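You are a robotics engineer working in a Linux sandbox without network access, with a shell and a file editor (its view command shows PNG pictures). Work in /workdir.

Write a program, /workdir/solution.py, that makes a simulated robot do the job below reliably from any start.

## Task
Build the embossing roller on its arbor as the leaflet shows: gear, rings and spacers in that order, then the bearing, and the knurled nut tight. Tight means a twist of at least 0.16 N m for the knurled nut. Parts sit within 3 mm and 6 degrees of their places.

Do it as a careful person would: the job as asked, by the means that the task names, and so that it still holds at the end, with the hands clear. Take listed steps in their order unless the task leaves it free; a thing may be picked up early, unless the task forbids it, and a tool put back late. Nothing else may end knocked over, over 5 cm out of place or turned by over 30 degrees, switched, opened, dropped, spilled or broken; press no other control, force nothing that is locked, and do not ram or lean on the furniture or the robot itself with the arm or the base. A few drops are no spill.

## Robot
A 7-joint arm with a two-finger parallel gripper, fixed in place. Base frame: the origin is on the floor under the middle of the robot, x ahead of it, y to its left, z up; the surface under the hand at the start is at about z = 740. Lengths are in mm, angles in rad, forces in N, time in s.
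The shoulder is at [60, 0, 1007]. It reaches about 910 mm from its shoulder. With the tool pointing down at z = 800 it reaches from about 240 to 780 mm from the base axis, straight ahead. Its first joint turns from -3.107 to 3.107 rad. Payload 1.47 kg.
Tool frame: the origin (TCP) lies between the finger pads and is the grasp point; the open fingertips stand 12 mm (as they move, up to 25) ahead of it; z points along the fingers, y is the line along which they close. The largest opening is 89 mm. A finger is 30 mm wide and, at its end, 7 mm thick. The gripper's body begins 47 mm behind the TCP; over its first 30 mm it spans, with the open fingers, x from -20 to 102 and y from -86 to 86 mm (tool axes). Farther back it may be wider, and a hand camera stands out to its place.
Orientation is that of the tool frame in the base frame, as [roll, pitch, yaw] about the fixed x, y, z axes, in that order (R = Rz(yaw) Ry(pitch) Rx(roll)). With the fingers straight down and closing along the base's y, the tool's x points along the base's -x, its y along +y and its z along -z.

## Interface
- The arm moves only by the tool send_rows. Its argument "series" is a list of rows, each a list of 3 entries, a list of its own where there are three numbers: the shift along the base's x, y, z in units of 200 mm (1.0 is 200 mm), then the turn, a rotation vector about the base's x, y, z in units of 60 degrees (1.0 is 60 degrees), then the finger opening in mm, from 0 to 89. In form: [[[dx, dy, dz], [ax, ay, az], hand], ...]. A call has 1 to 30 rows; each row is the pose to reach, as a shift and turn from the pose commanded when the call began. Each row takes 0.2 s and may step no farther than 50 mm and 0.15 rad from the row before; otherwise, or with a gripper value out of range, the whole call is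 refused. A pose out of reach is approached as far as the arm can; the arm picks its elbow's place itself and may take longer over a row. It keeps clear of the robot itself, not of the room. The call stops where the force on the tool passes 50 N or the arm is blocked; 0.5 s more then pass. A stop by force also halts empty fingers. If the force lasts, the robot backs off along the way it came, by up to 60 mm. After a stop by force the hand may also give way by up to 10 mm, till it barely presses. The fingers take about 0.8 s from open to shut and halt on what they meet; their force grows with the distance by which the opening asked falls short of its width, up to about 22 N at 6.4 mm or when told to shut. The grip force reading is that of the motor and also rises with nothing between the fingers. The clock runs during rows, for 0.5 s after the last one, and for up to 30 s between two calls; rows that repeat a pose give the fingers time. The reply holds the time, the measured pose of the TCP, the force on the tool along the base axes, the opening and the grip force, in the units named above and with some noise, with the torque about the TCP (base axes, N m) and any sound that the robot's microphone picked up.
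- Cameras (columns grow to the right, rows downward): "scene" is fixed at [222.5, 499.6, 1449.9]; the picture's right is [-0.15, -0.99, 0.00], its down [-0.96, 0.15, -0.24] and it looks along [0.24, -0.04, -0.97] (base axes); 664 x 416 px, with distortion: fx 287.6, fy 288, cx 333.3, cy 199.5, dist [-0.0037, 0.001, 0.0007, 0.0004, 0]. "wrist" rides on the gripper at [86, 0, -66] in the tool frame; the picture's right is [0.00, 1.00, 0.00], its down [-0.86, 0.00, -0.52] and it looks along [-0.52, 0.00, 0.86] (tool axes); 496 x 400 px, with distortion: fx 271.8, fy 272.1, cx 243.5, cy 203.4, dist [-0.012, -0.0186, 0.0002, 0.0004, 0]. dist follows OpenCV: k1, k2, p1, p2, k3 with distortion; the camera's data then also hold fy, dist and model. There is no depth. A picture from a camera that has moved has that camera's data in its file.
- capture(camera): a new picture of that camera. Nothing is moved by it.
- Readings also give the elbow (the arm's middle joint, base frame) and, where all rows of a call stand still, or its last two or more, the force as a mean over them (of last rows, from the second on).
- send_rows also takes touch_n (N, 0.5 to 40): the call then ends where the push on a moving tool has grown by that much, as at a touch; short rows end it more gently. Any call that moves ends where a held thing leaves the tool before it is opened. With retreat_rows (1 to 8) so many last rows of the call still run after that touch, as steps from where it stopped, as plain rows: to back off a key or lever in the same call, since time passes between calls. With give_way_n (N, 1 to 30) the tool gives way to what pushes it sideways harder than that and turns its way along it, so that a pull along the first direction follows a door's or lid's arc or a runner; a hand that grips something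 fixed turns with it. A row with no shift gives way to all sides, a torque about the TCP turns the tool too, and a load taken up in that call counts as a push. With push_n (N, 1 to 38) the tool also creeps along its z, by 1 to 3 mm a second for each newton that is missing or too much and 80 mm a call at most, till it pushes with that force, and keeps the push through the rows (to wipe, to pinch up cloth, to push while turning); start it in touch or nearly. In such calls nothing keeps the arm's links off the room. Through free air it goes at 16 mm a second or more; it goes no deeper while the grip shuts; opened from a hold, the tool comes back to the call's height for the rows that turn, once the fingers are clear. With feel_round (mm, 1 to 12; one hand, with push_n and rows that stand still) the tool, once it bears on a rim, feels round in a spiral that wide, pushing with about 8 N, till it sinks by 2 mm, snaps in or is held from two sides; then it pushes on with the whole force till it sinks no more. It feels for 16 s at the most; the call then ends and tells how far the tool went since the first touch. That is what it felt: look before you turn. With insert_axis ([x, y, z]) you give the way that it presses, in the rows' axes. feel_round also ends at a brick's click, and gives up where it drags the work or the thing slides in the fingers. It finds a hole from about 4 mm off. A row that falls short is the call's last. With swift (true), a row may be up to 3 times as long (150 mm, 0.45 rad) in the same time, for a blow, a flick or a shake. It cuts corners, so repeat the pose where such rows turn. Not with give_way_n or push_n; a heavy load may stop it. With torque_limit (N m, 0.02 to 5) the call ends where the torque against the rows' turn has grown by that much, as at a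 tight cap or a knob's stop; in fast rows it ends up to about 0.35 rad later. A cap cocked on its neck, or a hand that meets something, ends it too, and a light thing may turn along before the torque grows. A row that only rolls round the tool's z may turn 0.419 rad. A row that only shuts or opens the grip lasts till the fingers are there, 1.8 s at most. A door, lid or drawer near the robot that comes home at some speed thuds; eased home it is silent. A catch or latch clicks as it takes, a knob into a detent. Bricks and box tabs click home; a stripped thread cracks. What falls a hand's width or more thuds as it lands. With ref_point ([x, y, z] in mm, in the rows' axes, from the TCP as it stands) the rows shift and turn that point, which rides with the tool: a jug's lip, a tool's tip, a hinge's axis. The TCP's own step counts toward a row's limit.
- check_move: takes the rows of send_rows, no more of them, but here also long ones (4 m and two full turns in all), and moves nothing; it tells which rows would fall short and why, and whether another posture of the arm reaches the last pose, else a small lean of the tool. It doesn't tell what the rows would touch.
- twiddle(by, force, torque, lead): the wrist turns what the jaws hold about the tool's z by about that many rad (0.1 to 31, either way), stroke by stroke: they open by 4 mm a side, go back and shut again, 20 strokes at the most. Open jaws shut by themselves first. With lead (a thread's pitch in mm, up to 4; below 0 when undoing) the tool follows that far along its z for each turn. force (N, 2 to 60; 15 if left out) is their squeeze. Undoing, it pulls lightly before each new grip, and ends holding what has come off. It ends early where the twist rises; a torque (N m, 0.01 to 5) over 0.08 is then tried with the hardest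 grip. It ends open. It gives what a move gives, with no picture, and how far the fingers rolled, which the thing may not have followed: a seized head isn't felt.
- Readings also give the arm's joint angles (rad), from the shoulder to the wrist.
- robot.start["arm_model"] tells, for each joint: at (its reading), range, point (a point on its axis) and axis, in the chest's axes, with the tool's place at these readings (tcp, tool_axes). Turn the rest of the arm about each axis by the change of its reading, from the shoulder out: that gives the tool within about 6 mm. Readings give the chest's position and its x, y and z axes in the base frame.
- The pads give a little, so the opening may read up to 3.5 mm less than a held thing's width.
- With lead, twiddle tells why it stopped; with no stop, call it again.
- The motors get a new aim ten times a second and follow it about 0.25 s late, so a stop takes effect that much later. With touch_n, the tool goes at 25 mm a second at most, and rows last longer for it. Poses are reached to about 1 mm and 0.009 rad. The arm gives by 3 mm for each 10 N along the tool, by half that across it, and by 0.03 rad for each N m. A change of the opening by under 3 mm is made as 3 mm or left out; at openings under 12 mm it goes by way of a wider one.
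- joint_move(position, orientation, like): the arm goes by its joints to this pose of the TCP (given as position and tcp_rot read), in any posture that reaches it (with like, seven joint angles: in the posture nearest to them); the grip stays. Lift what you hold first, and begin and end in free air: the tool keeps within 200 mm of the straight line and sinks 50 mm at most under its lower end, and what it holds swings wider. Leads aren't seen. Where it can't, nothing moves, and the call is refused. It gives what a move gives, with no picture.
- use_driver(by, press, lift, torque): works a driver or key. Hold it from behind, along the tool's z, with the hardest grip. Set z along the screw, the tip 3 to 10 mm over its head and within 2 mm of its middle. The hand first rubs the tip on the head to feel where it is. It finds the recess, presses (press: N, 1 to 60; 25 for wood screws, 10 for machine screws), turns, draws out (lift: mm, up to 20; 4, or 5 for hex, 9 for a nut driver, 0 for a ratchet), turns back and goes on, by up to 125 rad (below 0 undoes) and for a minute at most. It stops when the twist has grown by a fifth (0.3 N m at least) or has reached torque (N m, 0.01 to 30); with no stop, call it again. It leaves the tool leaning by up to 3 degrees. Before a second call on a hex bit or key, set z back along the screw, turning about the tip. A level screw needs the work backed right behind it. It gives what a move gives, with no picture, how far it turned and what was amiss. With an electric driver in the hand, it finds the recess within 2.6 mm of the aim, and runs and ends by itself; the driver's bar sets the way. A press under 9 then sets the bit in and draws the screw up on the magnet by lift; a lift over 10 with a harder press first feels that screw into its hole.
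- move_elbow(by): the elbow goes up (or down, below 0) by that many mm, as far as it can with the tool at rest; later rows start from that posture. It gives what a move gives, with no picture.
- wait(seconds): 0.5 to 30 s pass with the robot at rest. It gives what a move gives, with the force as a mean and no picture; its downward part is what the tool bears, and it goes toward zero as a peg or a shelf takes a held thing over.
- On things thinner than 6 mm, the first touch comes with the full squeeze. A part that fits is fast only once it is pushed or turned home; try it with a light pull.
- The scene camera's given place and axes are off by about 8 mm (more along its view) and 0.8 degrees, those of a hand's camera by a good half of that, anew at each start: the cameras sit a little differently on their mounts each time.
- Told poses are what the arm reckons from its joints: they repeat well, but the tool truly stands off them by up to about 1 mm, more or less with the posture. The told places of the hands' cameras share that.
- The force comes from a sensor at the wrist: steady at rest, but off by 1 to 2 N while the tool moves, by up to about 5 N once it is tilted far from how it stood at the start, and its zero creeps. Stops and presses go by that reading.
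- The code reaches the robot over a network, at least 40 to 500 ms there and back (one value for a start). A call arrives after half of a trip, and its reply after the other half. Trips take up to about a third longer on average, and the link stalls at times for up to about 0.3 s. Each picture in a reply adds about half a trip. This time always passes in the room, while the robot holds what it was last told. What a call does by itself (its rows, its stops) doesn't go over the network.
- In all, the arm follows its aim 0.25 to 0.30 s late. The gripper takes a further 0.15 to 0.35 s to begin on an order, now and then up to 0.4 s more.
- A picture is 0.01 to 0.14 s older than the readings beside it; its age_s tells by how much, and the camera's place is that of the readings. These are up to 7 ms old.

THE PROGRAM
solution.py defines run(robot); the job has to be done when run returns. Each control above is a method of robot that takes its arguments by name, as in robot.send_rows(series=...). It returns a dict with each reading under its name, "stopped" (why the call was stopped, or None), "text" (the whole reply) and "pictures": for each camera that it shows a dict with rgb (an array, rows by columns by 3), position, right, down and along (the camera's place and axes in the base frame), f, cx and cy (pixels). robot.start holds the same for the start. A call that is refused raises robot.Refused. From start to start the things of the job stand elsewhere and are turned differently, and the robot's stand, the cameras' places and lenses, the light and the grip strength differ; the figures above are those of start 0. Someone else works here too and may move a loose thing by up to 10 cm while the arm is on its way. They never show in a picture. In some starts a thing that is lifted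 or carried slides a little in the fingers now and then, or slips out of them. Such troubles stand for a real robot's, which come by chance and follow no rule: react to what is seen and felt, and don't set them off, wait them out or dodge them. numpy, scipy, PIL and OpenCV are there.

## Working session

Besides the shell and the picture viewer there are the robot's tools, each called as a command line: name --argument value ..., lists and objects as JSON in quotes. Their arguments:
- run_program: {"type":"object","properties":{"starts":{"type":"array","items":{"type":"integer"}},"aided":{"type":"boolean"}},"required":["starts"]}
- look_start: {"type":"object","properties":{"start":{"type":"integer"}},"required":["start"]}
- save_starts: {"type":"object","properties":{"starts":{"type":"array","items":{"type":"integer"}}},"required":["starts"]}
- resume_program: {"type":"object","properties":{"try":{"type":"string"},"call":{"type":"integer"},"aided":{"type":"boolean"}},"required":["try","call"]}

Start 0 reads:
time: 0.0
position: [196.8, 323.9, 1113.0]
tcp_rot: [3.141, 0.0, 3.142]
force: [0.0, 0.0, 0.0]
moment: [0.0, 0.0, 0.0]
width: 88.8
grip_force: 0.0
joint angles: [1.159, -0.414, 0.009, 2.025, 0.003, 1.531, -1.974]
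elbow: [31.8, -64.1, 1296.0]
chest position: [-0.2, -0.2, 1007.0]
chest axes: [[1.0, 0.0, 0.0], [0.0, 1.0, 0.0], [0.0, 0.0, 1.0]]
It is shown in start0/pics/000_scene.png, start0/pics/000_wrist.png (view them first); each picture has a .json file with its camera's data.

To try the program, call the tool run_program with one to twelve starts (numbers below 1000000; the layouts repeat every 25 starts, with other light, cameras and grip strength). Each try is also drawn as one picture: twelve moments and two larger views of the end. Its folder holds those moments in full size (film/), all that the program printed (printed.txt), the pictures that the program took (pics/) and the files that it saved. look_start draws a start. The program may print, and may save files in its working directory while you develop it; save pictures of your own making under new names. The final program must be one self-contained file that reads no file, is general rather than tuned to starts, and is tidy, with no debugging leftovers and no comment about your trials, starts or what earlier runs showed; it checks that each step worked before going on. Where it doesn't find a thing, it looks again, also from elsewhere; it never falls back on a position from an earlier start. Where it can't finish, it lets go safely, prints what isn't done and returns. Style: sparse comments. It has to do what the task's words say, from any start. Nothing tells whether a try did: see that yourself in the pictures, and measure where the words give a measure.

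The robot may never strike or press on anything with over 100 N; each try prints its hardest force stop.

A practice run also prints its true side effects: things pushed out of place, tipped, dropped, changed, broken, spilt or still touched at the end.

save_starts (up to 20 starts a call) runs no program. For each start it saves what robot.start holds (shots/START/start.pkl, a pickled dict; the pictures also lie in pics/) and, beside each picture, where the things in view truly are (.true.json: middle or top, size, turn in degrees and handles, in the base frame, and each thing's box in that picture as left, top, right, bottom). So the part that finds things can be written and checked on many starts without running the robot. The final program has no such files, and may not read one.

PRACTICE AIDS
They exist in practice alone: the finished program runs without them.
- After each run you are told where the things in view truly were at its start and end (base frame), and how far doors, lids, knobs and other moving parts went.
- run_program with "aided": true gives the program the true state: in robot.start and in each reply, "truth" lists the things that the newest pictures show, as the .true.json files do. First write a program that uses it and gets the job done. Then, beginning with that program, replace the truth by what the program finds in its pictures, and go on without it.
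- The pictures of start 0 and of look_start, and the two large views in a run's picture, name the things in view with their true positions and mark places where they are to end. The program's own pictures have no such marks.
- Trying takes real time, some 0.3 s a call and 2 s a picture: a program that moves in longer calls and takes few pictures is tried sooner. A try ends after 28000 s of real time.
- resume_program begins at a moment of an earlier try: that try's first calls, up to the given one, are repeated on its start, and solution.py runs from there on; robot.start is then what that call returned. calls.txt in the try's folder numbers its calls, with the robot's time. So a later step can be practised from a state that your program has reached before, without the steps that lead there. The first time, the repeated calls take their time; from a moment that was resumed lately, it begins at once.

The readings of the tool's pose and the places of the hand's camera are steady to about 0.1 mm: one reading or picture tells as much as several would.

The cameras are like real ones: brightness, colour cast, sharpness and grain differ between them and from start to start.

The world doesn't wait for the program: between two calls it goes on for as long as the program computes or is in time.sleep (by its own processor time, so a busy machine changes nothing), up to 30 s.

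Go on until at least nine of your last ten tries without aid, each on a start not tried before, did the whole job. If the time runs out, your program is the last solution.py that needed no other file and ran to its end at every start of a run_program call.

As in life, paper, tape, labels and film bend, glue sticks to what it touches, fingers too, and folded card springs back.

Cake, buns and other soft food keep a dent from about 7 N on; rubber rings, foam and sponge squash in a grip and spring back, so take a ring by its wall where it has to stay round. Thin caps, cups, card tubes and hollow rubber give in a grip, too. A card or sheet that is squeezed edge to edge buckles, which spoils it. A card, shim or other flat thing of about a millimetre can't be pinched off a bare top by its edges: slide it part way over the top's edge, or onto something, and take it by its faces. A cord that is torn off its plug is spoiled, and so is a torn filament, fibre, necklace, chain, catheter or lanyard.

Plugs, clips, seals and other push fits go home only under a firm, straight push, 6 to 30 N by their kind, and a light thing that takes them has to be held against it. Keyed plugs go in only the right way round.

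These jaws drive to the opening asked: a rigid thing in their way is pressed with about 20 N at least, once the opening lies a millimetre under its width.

```bash
cd /workdir; ls -laR . | head -50; cat start0/pics/*.json; nproc; free -g; python3 -c "import cv2, scipy, numpy; print(cv2.__version__, scipy.__version__, numpy.__version__)"
```

```text
.:
total 16
drwxr-xr-x  4 agent agent 4096 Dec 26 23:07 .
drwxr-xr-x 22 root  root  4096 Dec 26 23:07 ..
drwxr-xr-x  2 agent agent 4096 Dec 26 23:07 pics
drwxr-xr-x  3 agent agent 4096 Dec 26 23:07 start0

./pics:
total 8
drwxr-xr-x 2 agent agent 4096 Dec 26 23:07 .
drwxr-xr-x 4 agent agent 4096 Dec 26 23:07 ..

./start0:
total 12
drwxr-xr-x 3 agent agent 4096 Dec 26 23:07 .
drwxr-xr-x 4 agent agent 4096 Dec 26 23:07 ..
drwxr-xr-x 2 agent agent 4096 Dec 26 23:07 pics

./start0/pics:
total 700
drwxr-xr-x 2 agent agent   4096 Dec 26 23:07 .
drwxr-xr-x 3 agent agent   4096 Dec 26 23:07 ..
-rw-r--r-- 1 agent agent    273 Jan  1  1970 000_scene.json
-rw-r--r-- 1 agent agent 415216 Jan  1  1970 000_scene.png
-rw-r--r-- 1 agent agent    273 Jan  1  1970 000_wrist.json
-rw-r--r-- 1 agent agent 281368 Jan  1  1970 000_wrist.png
{"position": [222.5, 499.6, 1449.9], "right": [-0.1521, -0.9884, 0.0], "down": [-0.9592, 0.1476, -0.241], "along": [0.2382, -0.0367, -0.9705], "f": 287.6, "cx": 333.3, "cy": 199.5, "fy": 288.0, "dist": [-0.0037, 0.001, 0.0007, 0.0004, 0], "model": "radial", "age_s": 0.108}{"position": [110.0, 324.5, 1178.8], "right": [-0.0005, 1.0, -0.0006], "down": [0.8564, 0.0007, 0.5164], "along": [0.5164, -0.0002, -0.8564], "f": 271.8, "cx": 243.5, "cy": 203.4, "fy": 272.1, "dist": [-0.012, -0.0186, 0.0002, 0.0004, 0], "model": "radial", "age_s": 0.047}2
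               total        used        free      shared  buff/cache   available
Mem:               3           0           3           0           0           3
Swap:              0           0           0
4.12.0 1.16.1 2.3.5
```

View /workdir/start0/pics/000_scene.png

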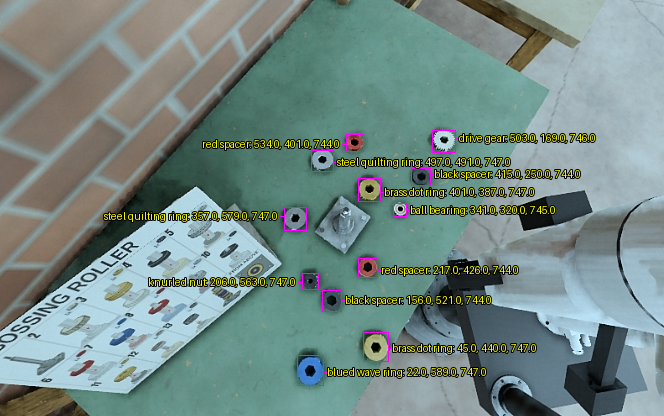

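View /workdir/start0/pics/000_wrist.png

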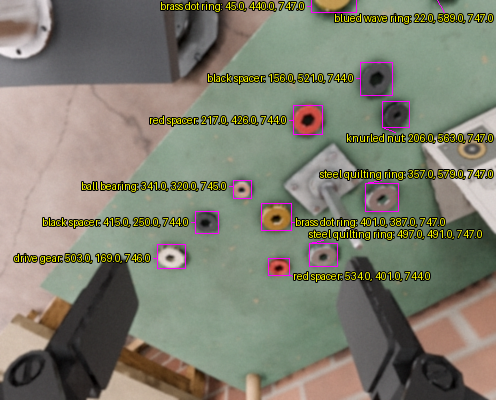

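save_starts --starts '[0,1,2,3,4,5,6,7,8,9,10,11]'

```text
shots/0: start.pkl, pics/000_scene.true.json, pics/000_wrist.true.json
shots/1: start.pkl, pics/000_scene.true.json, pics/000_wrist.true.json
shots/2: start.pkl, pics/000_scene.true.json, pics/000_wrist.true.json
shots/3: start.pkl, pics/000_scene.true.json, pics/000_wrist.true.json
shots/4: start.pkl, pics/000_scene.true.json, pics/000_wrist.true.json
shots/5: start.pkl, pics/000_scene.true.json, pics/000_wrist.true.json
shots/6: start.pkl, pics/000_scene.true.json, pics/000_wrist.true.json
shots/7: start.pkl, pics/000_scene.true.json, pics/000_wrist.true.json
shots/8: start.pkl, pics/000_scene.true.json, pics/000_wrist.true.json
shots/9: start.pkl, pics/000_scene.true.json, pics/000_wrist.true.json
shots/10: start.pkl, pics/000_scene.true.json, pics/000_wrist.true.json
shots/11: start.pkl, pics/000_scene.true.json, pics/000_wrist.true.json
```

look_start --start 1

```text
time: 0.0
position: [382.0, 137.4, 1125.9]
tcp_rot: [-3.14, 0.0, -3.141]
force: [0.0, 0.0, 0.0]
moment: [0.0, 0.0, 0.0]
width: 88.8
grip_force: 0.1
joint angles: [1.297, -0.548, -0.623, 1.97, -0.311, 1.63, -2.412]
elbow: [58.0, -119.9, 1279.0]
chest position: [-0.1, 0.2, 1007.1]
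chest axes: [[1.0, 0.0004, 0.0], [-0.0004, 1.0, 0.0], [0.0, 0.0, 1.0]]
pictures: runs/002_start1/pics/000_scene.png, runs/002_start1/pics/000_wrist.png
```

```bash
cd /workdir; ls shots/0 shots/0/pics; python3 -c "
import pickle,json
d=pickle.load(open('shots/0/start.pkl','rb'))
for k,v in d.items():
    if k=='pictures':
        for c,p in v.items(): print(c,{a:(b.shape if hasattr(b,'shape') else b) for a,b in p.items()})
    else: print(k,':',v)
print(open('shots/0/pics/000_scene.true.json').read())
"
```

```text
shots/0:
pics
start.pkl

shots/0/pics:
000_scene.json
000_scene.png
000_scene.true.json
000_wrist.json
000_wrist.png
000_wrist.true.json
stopped : None
text : time: 0.0
position: [196.8, 323.9, 1113.0]
tcp_rot: [3.141, 0.0, 3.142]
force: [0.0, 0.0, 0.0]
moment: [0.0, 0.0, 0.0]
width: 88.8
grip_force: 0.0
joint angles: [1.159, -0.414, 0.009, 2.025, 0.003, 1.531, -1.974]
elbow: [31.8, -64.1, 1296.0]
chest position: [-0.2, -0.2, 1007.0]
chest axes: [[1.0, 0.0, 0.0], [0.0, 1.0, 0.0], [0.0, 0.0, 1.0]]
time : 0.0
position : [196.8, 323.9, 1113.0]
tcp_rot : [3.141, 0.0, 3.142]
force : [0.0, 0.0, 0.0]
moment : [0.0, 0.0, 0.0]
width : 88.8
grip_force : 0.0
joint angles : [1.159, -0.414, 0.009, 2.025, 0.003, 1.531, -1.974]
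elbow : [31.8, -64.1, 1296.0]
chest position : [-0.2, -0.2, 1007.0]
chest axes : [[1.0, 0.0, 0.0], [0.0, 1.0, 0.0], [0.0, 0.0, 1.0]]
scene {'position': (3,), 'right': (3,), 'down': (3,), 'along': (3,), 'f': 287.6, 'cx': 333.3, 'cy': 199.5, 'fy': 288.0, 'dist': (5,), 'model': 'radial', 'age_s': 0.108, 'rgb': (416, 664, 3)}
wrist {'position': (3,), 'right': (3,), 'down': (3,), 'along': (3,), 'f': 271.8, 'cx': 243.5, 'cy': 203.4, 'fy': 272.1, 'dist': (5,), 'model': 'radial', 'age_s': 0.047, 'rgb': (400, 496, 3)}
arm_model : {'at': [1.1596, -0.41399, 0.00838, 2.02545, 0.00401, 1.53048, -1.97432], 'range': [[-3.05433, 3.05433], [-2.02458, 2.05949], [-3.05433, 3.05433], [-0.05236, 3.15905], [-3.05433, 3.05433], [-1.65806, 3.10669], [-3.05433, 3.05433]], 'point': [[60.0, 0.0, 0.0], [60.0, 0.0, 0.0], [12.9, -108.0, 268.2], [31.7, -63.8, 289.4], [167.1, 253.9, 352.9], [167.1, 253.9, 352.9], [196.9, 323.8, 255.9]], 'axis': [[0.0, 0.0, 1.0], [-0.9166, 0.3997, 0.0], [-0.1608, -0.3688, 0.9155], [-0.9197, 0.3926, -0.0034], [0.3924, 0.9189, -0.0406], [-0.9196, 0.3928, 0.0006], [-0.0007, 0.0, -1.0]], 'slides': [False, False, False, False, False, False, False], 'tcp': [196.8, 323.8, 106.1], 'tool_axes': [[-1.0, 0.0002, 0.0007], [0.0002, 1.0, 0.0], [-0.0007, 0.0, -1.0]]}
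{"time_s": 0.0, "things": [{"name": "drive gear", "centre": [503.0, 169.0, 746.0], "size": [58.0, 58.0, 12.0], "yaw": 95.0, "tilt": 0, "foot_top_z": [740.0, 752.0], "box": [432, 130, 455, 152]}, {"name": "brass dot ring", "centre": [45.0, 440.0, 747.0], "size": [56.0, 56.0, 14.0], "yaw": -132.0, "tilt": 0, "foot_top_z": [740.0, 754.0], "box": [363, 332, 388, 361]}, {"name": "black spacer", "centre": [415.0, 250.0, 744.0], "size": [44.0, 44.0, 9.0], "yaw": 131.0, "tilt": 0, "foot_top_z": [740.0, 749.0], "box": [411, 168, 430, 185]}, {"name": "steel quilting ring", "centre": [497.0, 491.0, 747.0], "size": [56.0, 56.0, 14.0], "yaw": -142.0, "tilt": 0, "foot_top_z": [740.0, 754.0], "box": [311, 150, 333, 171]}, {"name": "red spacer", "centre": [217.0, 426.0, 744.0], "size": [44.0, 44.0, 9.0], "yaw": 76.0, "tilt": 0, "foot_top_z": [740.0, 749.0], "box": [358, 258, 377, 277]}, {"name": "blued wave ring", "centre": [22.0, 589.0, 747.0], "size": [56.0, 56.0, 14.0], "yaw": 164.0, "tilt": 0, "foot_top_z": [740.0, 754.0], "box": [297, 355, 323, 385]}, {"name": "red spacer", "centre": [534.0, 401.0, 744.0], "size": [44.0, 44.0, 9.0], "yaw": 145.0, "tilt": 0, "foot_top_z": [740.0, 749.0], "box": [346, 134, 363, 151]}, {"name": "steel quilting ring", "centre": [357.0, 579.0, 747.0], "size": [56.0, 56.0, 14.0], "yaw": -4.0, "tilt": 0, "foot_top_z": [740.0, 754.0], "box": [284, 207, 306, 230]}, {"name": "black spacer", "centre": [156.0, 521.0, 744.0], "size": [44.0, 44.0, 9.0], "yaw": 145.0, "tilt": 0, "foot_top_z": [740.0, 749.0], "box": [322, 290, 341, 311]}, {"name": "brass dot ring", "centre": [401.0, 387.0, 747.0], "size": [56.0, 56.0, 14.0], "yaw": -55.0, "tilt": 0, "foot_top_z": [740.0, 754.0], "box": [358, 178, 380, 201]}, {"name": "ball bearing", "centre": [341.0, 320.0, 745.0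], "size": [32.0, 32.0, 10.0], "yaw": 119.0, "tilt": 0, "foot_top_z": [740.0, 750.0], "box": [393, 203, 406, 216]}, {"name": "knurled nut", "centre": [206.0, 563.0, 747.0], "size": [36.0, 36.0, 14.0], "yaw": 39.0, "tilt": 0, "foot_top_z": [740.0, 754.0], "box": [302, 273, 318, 289]}]}
```

View /workdir/runs/002_start1/pics/000_scene.png

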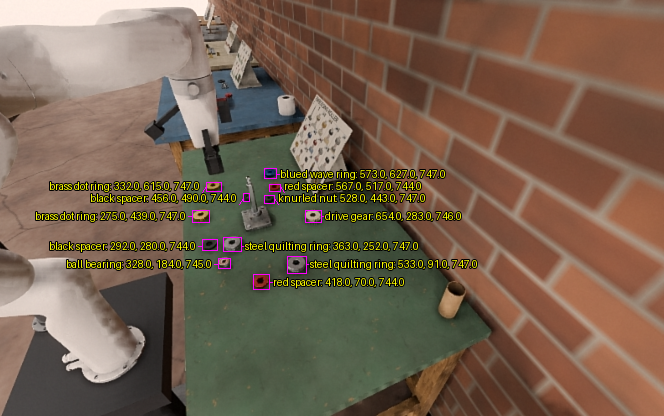

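save_starts --starts '[12,13,14,15,16,17,18,19,20,21,22,23,24]'

```text
shots/12: start.pkl, pics/000_scene.true.json, pics/000_wrist.true.json
shots/13: start.pkl, pics/000_scene.true.json, pics/000_wrist.true.json
shots/14: start.pkl, pics/000_scene.true.json, pics/000_wrist.true.json
shots/15: start.pkl, pics/000_scene.true.json, pics/000_wrist.true.json
shots/16: start.pkl, pics/000_scene.true.json, pics/000_wrist.true.json
shots/17: start.pkl, pics/000_scene.true.json, pics/000_wrist.true.json
shots/18: start.pkl, pics/000_scene.true.json, pics/000_wrist.true.json
shots/19: start.pkl, pics/000_scene.true.json, pics/000_wrist.true.json
shots/20: start.pkl, pics/000_scene.true.json, pics/000_wrist.true.json
shots/21: start.pkl, pics/000_scene.true.json, pics/000_wrist.true.json
shots/22: start.pkl, pics/000_scene.true.json, pics/000_wrist.true.json
shots/23: start.pkl, pics/000_scene.true.json, pics/000_wrist.true.json
shots/24: start.pkl, pics/000_scene.true.json, pics/000_wrist.true.json
```

```bash
cd /workdir; mkdir -p tmp; cat > tmp/mont.py <<'E'
import pickle,cv2,numpy as np,sys
def mont(ims,cols):
    h=max(i.shape[0] for i in ims);w=max(i.shape[1] for i in ims)
    rows=(len(ims)+cols-1)//cols
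    M=np.zeros((rows*h,cols*w,3),np.uint8)
    for k,i in enumerate(ims):
        M[k//cols*h:k//cols*h+i.shape[0],k%cols*w:k%cols*w+i.shape[1]]=i
    return M
if __name__=='__main__':
    S=[pickle.load(open(f'shots/{s}/start.pkl','rb')) for s in range(12)]
    cv2.imwrite('tmp/a.png',mont([s['pictures']['scene']['rgb'][...,::-1] for s in S],3))
    for s in S:
        p=s['pictures']['scene'];w=s['pictures']['wrist']
        print(s['position'],s['tcp_rot'],p['position'],p['along'],p['f'],p['rgb'].shape,w['f'],w['rgb'].shape)
E
python3 tmp/mont.py
```

```text
[196.8, 323.9, 1113.0] [3.141, 0.0, 3.142] [ 222.5  499.6 1449.9] [ 0.2382 -0.0367 -0.9705] 287.6 (416, 664, 3) 271.8 (400, 496, 3)
[382.0, 137.4, 1125.9] [-3.14, 0.0, -3.141] [ 403.2 -492.4 1453.5] [ 0.3022  0.7251 -0.6188] 292.2 (416, 664, 3) 271.8 (400, 496, 3)
[331.7, 340.5, 1182.4] [-3.142, 0.0, 3.142] [ 398.3 -491.7 1454. ] [-0.162   0.8009 -0.5764] 361.1 (416, 664, 3) 271.8 (400, 496, 3)
[391.8, 6.9, 1099.4] [-3.14, 0.003, 3.141] [ 406.1 -643.1 1295. ] [ 0.5826  0.6569 -0.4786] 260.6 (416, 664, 3) 271.8 (400, 496, 3)
[388.6, 48.9, 1146.6] [3.141, 0.0, -3.141] [  57.1  645.2 1294.1] [ 0.6807 -0.4658 -0.5654] 266.9 (416, 664, 3) 271.8 (400, 496, 3)
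[477.1, 240.1, 1136.4] [3.141, 0.0, -3.141] [ 227.5 -496.1 1453.9] [ 0.7135  0.3812 -0.5879] 276.5 (416, 664, 3) 271.8 (400, 496, 3)
[365.7, 321.8, 1165.7] [-3.141, 0.0, -3.141] [  57.4 -644.6 1455. ] [ 0.709   0.5174 -0.4792] 268.2 (416, 664, 3) 271.8 (400, 496, 3)
[133.4, -431.7, 1124.4] [-3.142, 0.0, 3.141] [ 397.7 -498.4 1449.9] [-0.2179  0.154  -0.9637] 284.4 (416, 664, 3) 271.8 (400, 496, 3)
[240.4, 409.2, 1174.8] [-3.141, 0.0, -3.14] [ 398.  645. 1451.] [-0.1915 -0.4757 -0.8585] 312.3 (416, 664, 3) 271.8 (400, 496, 3)
[418.2, -229.4, 1144.1] [3.141, 0.0, -3.14] [  55.6 -642.5 1295.2] [ 0.5271  0.7135 -0.4616] 333.2 (416, 664, 3) 271.8 (400, 496, 3)
[389.4, 40.5, 1165.0] [3.138, 0.0, -3.14] [  54.1 -641.2 1296.1] [ 0.3896  0.8401 -0.3774] 342.0 (416, 664, 3) 271.8 (400, 496, 3)
[381.4, -149.7, 1120.1] [-3.141, 0.0, -3.141] [ 397.9  495.3 1451. ] [-0.209  -0.4556 -0.8653] 240.8 (416, 664, 3) 271.8 (400, 496, 3)
```

View /workdir/tmp/a.png

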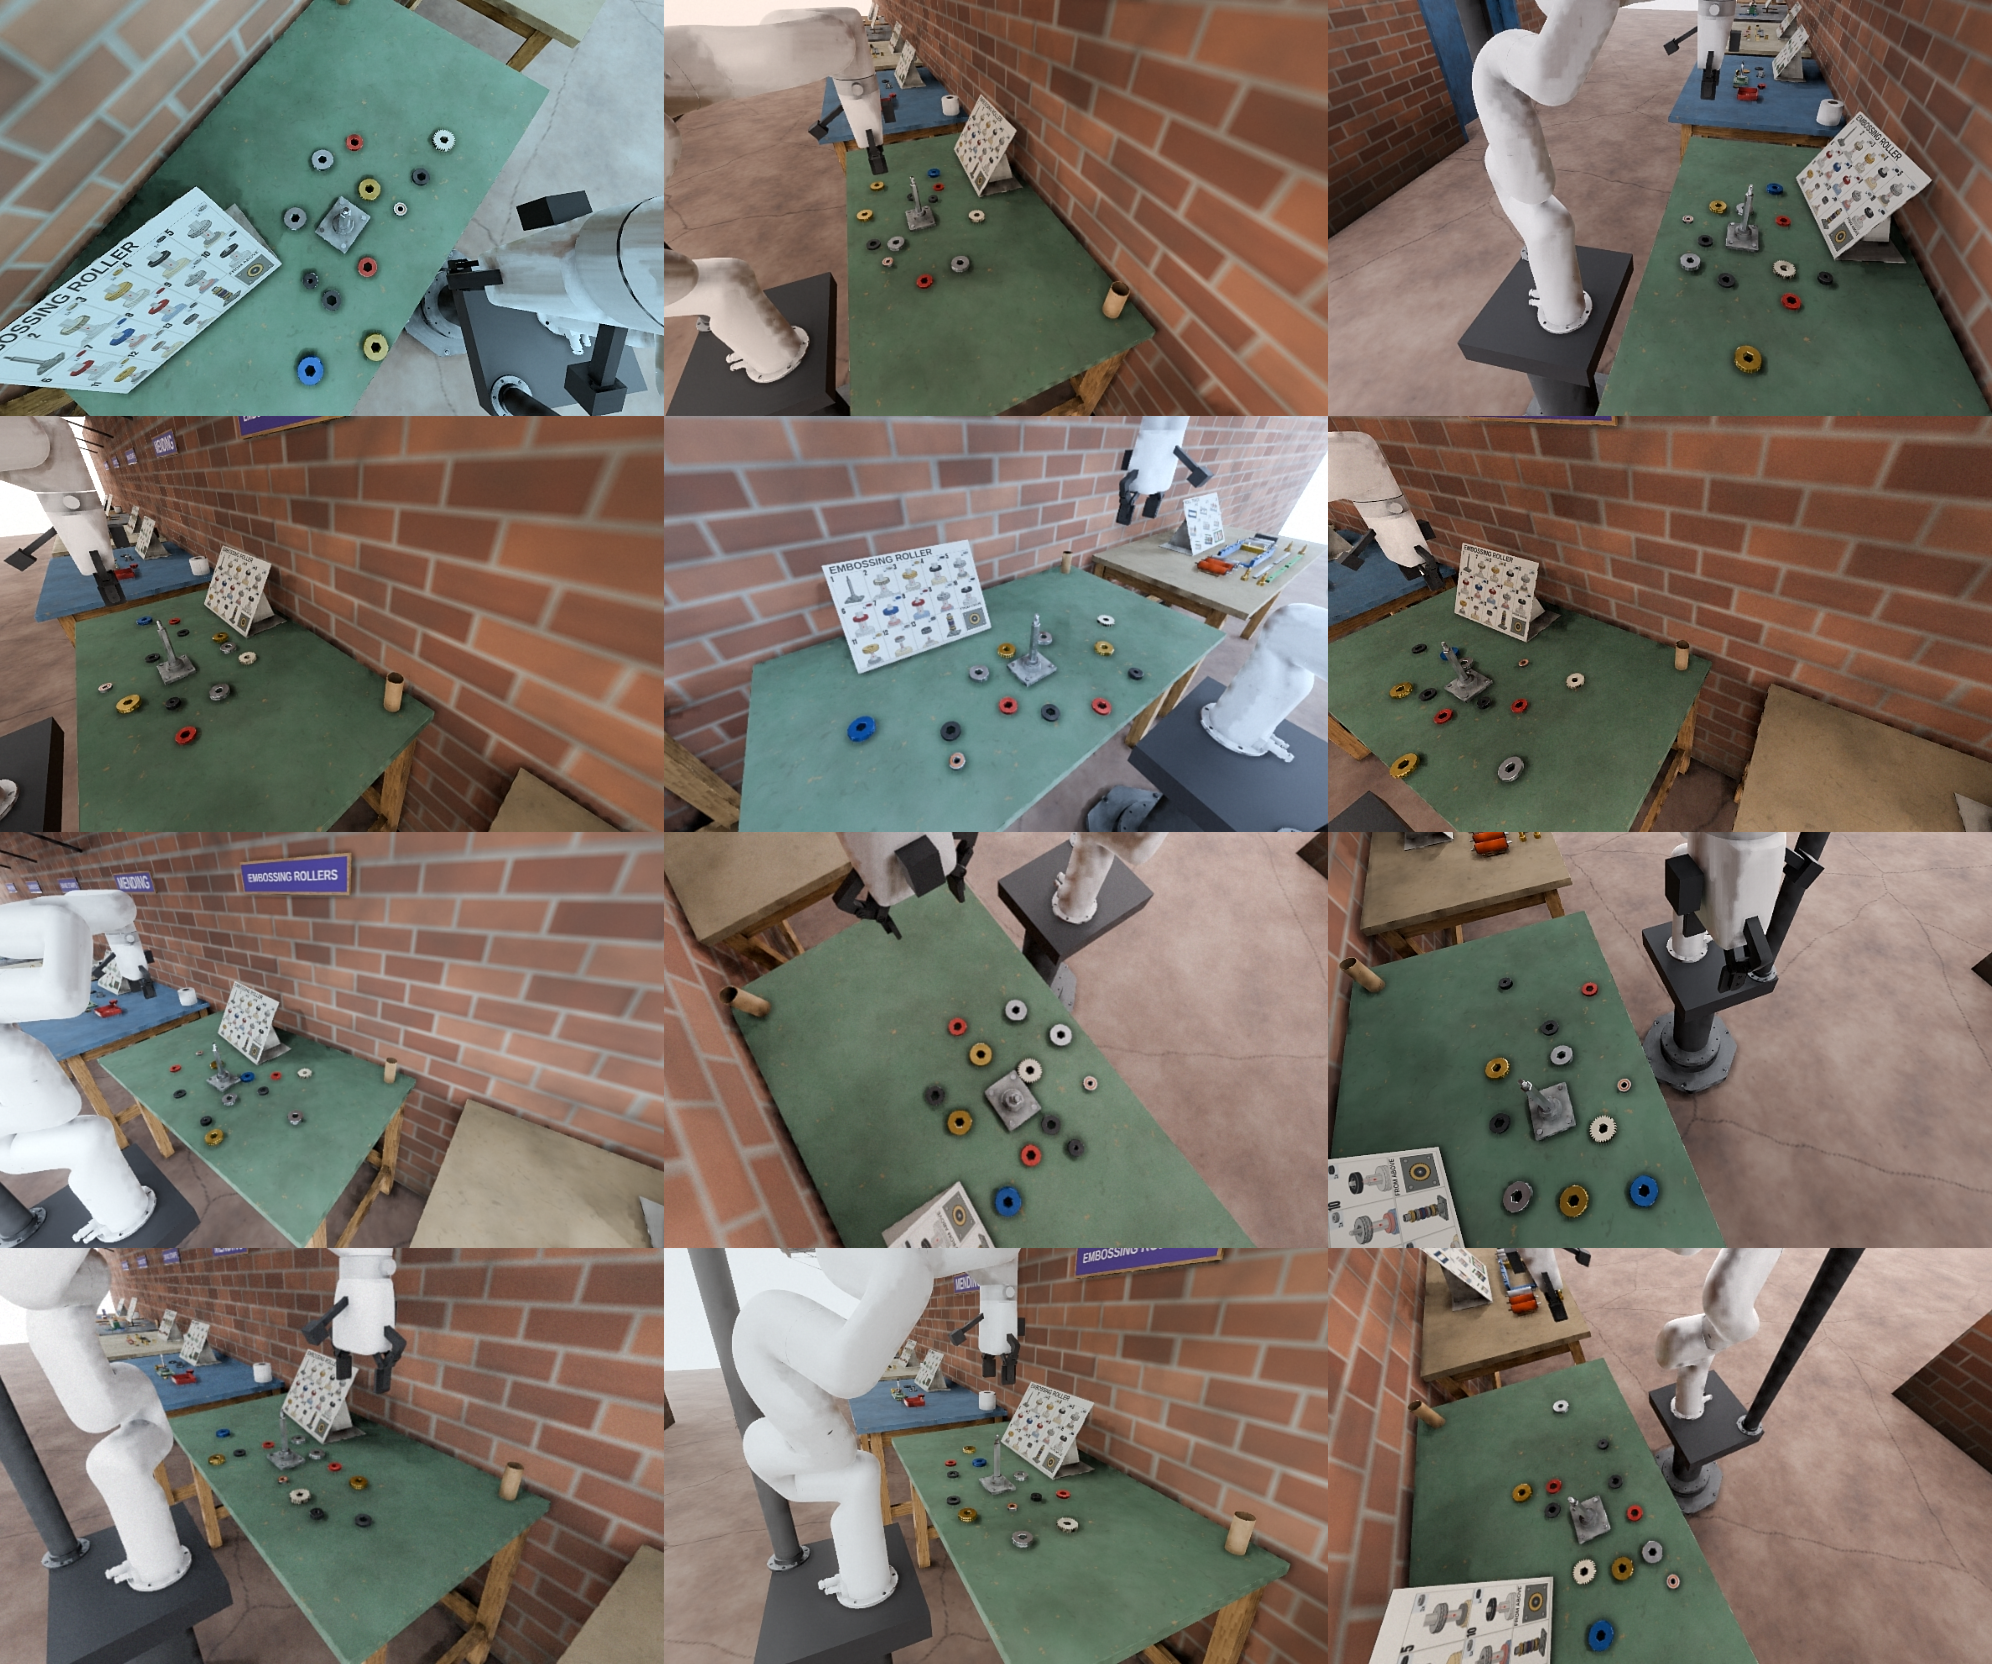

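```bash
cd /workdir; cat > tmp/b.py <<'E'
import sys; sys.path.insert(0,'tmp')
from mont import *
import json
S=[pickle.load(open(f'shots/{s}/start.pkl','rb')) for s in range(25)]
cv2.imwrite('tmp/a.png',mont([s['pictures']['scene']['rgb'][...,::-1] for s in S[12:25]],3))
cv2.imwrite('tmp/b.png',mont([s['pictures']['wrist']['rgb'][...,::-1] for s in S[:20]],4))
for k,s in enumerate(S):
    T=json.load(open(f'shots/{k}/pics/000_scene.true.json'))['things']
    P=np.array([t['centre'] for t in T])
    r=np.hypot(P[:,0]-60,P[:,1])
    D=np.linalg.norm(P[:,None,:2]-P[None,:,:2],axis=2)+np.eye(len(P))*999
    print(k,len(T),sorted(set(t['foot_top_z'][0] for t in T)),'r',r.min().round(),r.max().round(),'mind',D.min().round(),'mean',P.mean(0).round(),s['position'],s['chest position'],s['joint angles'], set(t['name'] for t in T)-{'drive gear','brass dot ring','black spacer','steel quilting ring','red spacer','blued wave ring','ball bearing','knurled nut'})
print(set((t['name'],tuple(t['size'])) for k in range(25) for t in json.load(open(f'shots/{k}/pics/000_scene.true.json'))['things']))
E
python3 tmp/b.py
```

```text
0 12 [740.0] r 426.0 657.0 mind 65.0 mean [308. 428. 746.] [196.8, 323.9, 1113.0] [-0.2, -0.2, 1007.0] [1.159, -0.414, 0.009, 2.025, 0.003, 1.531, -1.974] set()
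1 12 [740.0] r 325.0 810.0 mind 76.0 mean [443. 358. 746.] [382.0, 137.4, 1125.9] [-0.1, 0.2, 1007.1] [1.297, -0.548, -0.623, 1.97, -0.311, 1.63, -2.412] set()
2 12 [740.0] r 341.0 805.0 mind 85.0 mean [474. 309. 746.] [331.7, 340.5, 1182.4] [-0.0, -0.2, 1006.8] [0.892, -0.07, 0.003, 1.494, 0.0, 1.716, -2.244] set()
3 12 [740.0] r 290.0 746.0 mind 88.0 mean [484. 237. 746.] [391.8, 6.9, 1099.4] [0.0, 0.1, 1007.0] [1.25, -0.827, -0.754, 2.084, -0.536, 1.705, -2.538] set()
4 12 [740.0] r 220.0 832.0 mind 71.0 mean [421. 280. 746.] [388.6, 48.9, 1146.6] [0.1, -0.0, 1007.0] [1.203, -0.656, -0.658, 1.934, -0.389, 1.742, -2.559] set()
5 12 [740.0] r 262.0 747.0 mind 91.0 mean [444. 274. 746.] [477.1, 240.1, 1136.4] [0.2, 0.1, 1007.2] [0.361, 0.042, 0.166, 1.506, -0.007, 1.595, -2.615] set()
6 12 [740.0] r 260.0 731.0 mind 87.0 mean [509. 182. 746.] [365.7, 321.8, 1165.7] [0.1, -0.1, 1006.9] [0.805, -0.063, 0.005, 1.538, 0.0, 1.667, -2.332] set()
7 12 [740.0] r 363.0 781.0 mind 74.0 mean [ 388. -442.  746.] [133.4, -431.7, 1124.4] [0.1, 0.1, 1007.0] [-1.349, -0.12, -0.049, 1.721, -0.005, 1.539, 1.744] set()
8 12 [740.0] r 328.0 829.0 mind 97.0 mean [527. 333. 746.] [240.4, 409.2, 1174.8] [0.1, -0.0, 1007.1] [1.138, -0.038, 0.017, 1.484, 0.002, 1.696, -1.988] set()
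9 12 [740.0] r 372.0 682.0 mind 82.0 mean [492. 197. 746.] [418.2, -229.4, 1144.1] [-0.1, 0.1, 1007.0] [-0.634, -0.148, 0.056, 1.691, 0.009, 1.597, 2.564] set()
10 12 [740.0] r 333.0 792.0 mind 93.0 mean [497. 275. 746.] [389.4, 40.5, 1165.0] [0.0, 0.0, 1007.0] [1.199, -0.639, -0.66, 1.866, -0.38, 1.789, -2.588] set()
11 12 [740.0] r 339.0 723.0 mind 74.0 mean [490. 241. 746.] [381.4, -149.7, 1120.1] [0.2, -0.1, 1007.1] [-1.695, -0.723, 0.801, 1.96, 0.501, 1.712, 2.183] set()
12 12 [740.0] r 420.0 844.0 mind 97.0 mean [444. 433. 746.] [376.5, 138.2, 1152.0] [-0.1, -0.0, 1007.0] [1.302, -0.534, -0.6, 1.89, -0.295, 1.7, -2.412] set()
13 12 [740.0] r 289.0 768.0 mind 100.0 mean [ 330. -397.  746.] [202.1, -354.8, 1189.6] [0.1, 0.1, 1007.0] [-1.19, -0.241, 0.0, 1.648, 0.002, 1.735, 1.951] set()
14 12 [740.0] r 365.0 725.0 mind 80.0 mean [404. 341. 746.] [324.3, 424.2, 1133.5] [-0.0, -0.2, 1006.9] [0.993, 0.108, 0.023, 1.433, -0.002, 1.6, -2.126] set()
15 12 [740.0] r 371.0 772.0 mind 75.0 mean [488. 317. 746.] [338.7, 196.4, 1154.7] [-0.1, -0.2, 1007.0] [0.962, -0.433, -0.248, 1.902, -0.103, 1.66, -2.416] set()
16 12 [740.0] r 297.0 837.0 mind 103.0 mean [453. 266. 746.] [337.6, 413.7, 1128.1] [0.0, -0.1, 1007.1] [0.976, 0.096, 0.003, 1.463, 0.0, 1.581, -2.162] set()
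17 12 [740.0] r 412.0 851.0 mind 73.0 mean [434. 432. 746.] [377.0, 56.3, 1107.4] [0.1, -0.0, 1007.1] [1.189, -0.728, -0.646, 2.093, -0.414, 1.658, -2.505] set()
18 12 [740.0] r 260.0 687.0 mind 88.0 mean [482. 205. 746.] [389.3, -38.2, 1148.8] [-0.0, 0.1, 1007.2] [-1.417, -0.787, 0.737, 1.909, 0.517, 1.833, 2.442] set()
19 12 [740.0] r 301.0 848.0 mind 98.0 mean [514. 350. 746.] [292.9, 129.8, 1179.2] [-0.1, -0.1, 1006.9] [1.021, -0.661, -0.281, 1.963, -0.176, 1.815, -2.386] set()
20 12 [740.0] r 430.0 734.0 mind 91.0 mean [325. 470. 746.] [396.5, 101.7, 1092.4] [0.1, -0.1, 1007.0] [1.232, -0.593, -0.67, 2.077, -0.356, 1.553, -2.484] set()
21 12 [740.0] r 276.0 828.0 mind 103.0 mean [468. 272. 746.] [389.6, -37.0, 1164.9] [-0.1, 0.2, 1007.0] [-1.419, -0.757, 0.731, 1.85, 0.501, 1.866, 2.459] set()
22 12 [740.0] r 349.0 734.0 mind 84.0 mean [459. 348. 746.] [396.8, 338.2, 1164.3] [-0.0, -0.2, 1007.1] [0.782, 0.054, 0.002, 1.407, 0.007, 1.677, -2.354] set()
23 12 [740.0] r 371.0 866.0 mind 71.0 mean [563. 365. 746.] [389.9, -34.1, 1135.7] [-0.1, -0.2, 1006.9] [-1.41, -0.815, 0.747, 1.955, 0.534, 1.812, 2.44] set()
24 12 [740.0] r 284.0 842.0 mind 89.0 mean [ 414. -405.  746.] [-70.0, -458.0, 1100.3] [0.0, -0.0, 1006.9] [-1.829, -0.003, -0.019, 1.663, 0.0, 1.478, 1.293] set()
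{('brass dot ring', (56.0, 56.0, 14.0)), ('steel quilting ring', (56.0, 56.0, 14.0)), ('knurled nut', (36.0, 36.0, 14.0)), ('ball bearing', (32.0, 32.0, 10.0)), ('blued wave ring', (56.0, 56.0, 14.0)), ('red spacer', (44.0, 44.0, 9.0)), ('drive gear', (58.0, 58.0, 12.0)), ('black spacer', (44.0, 44.0, 9.0))}
```

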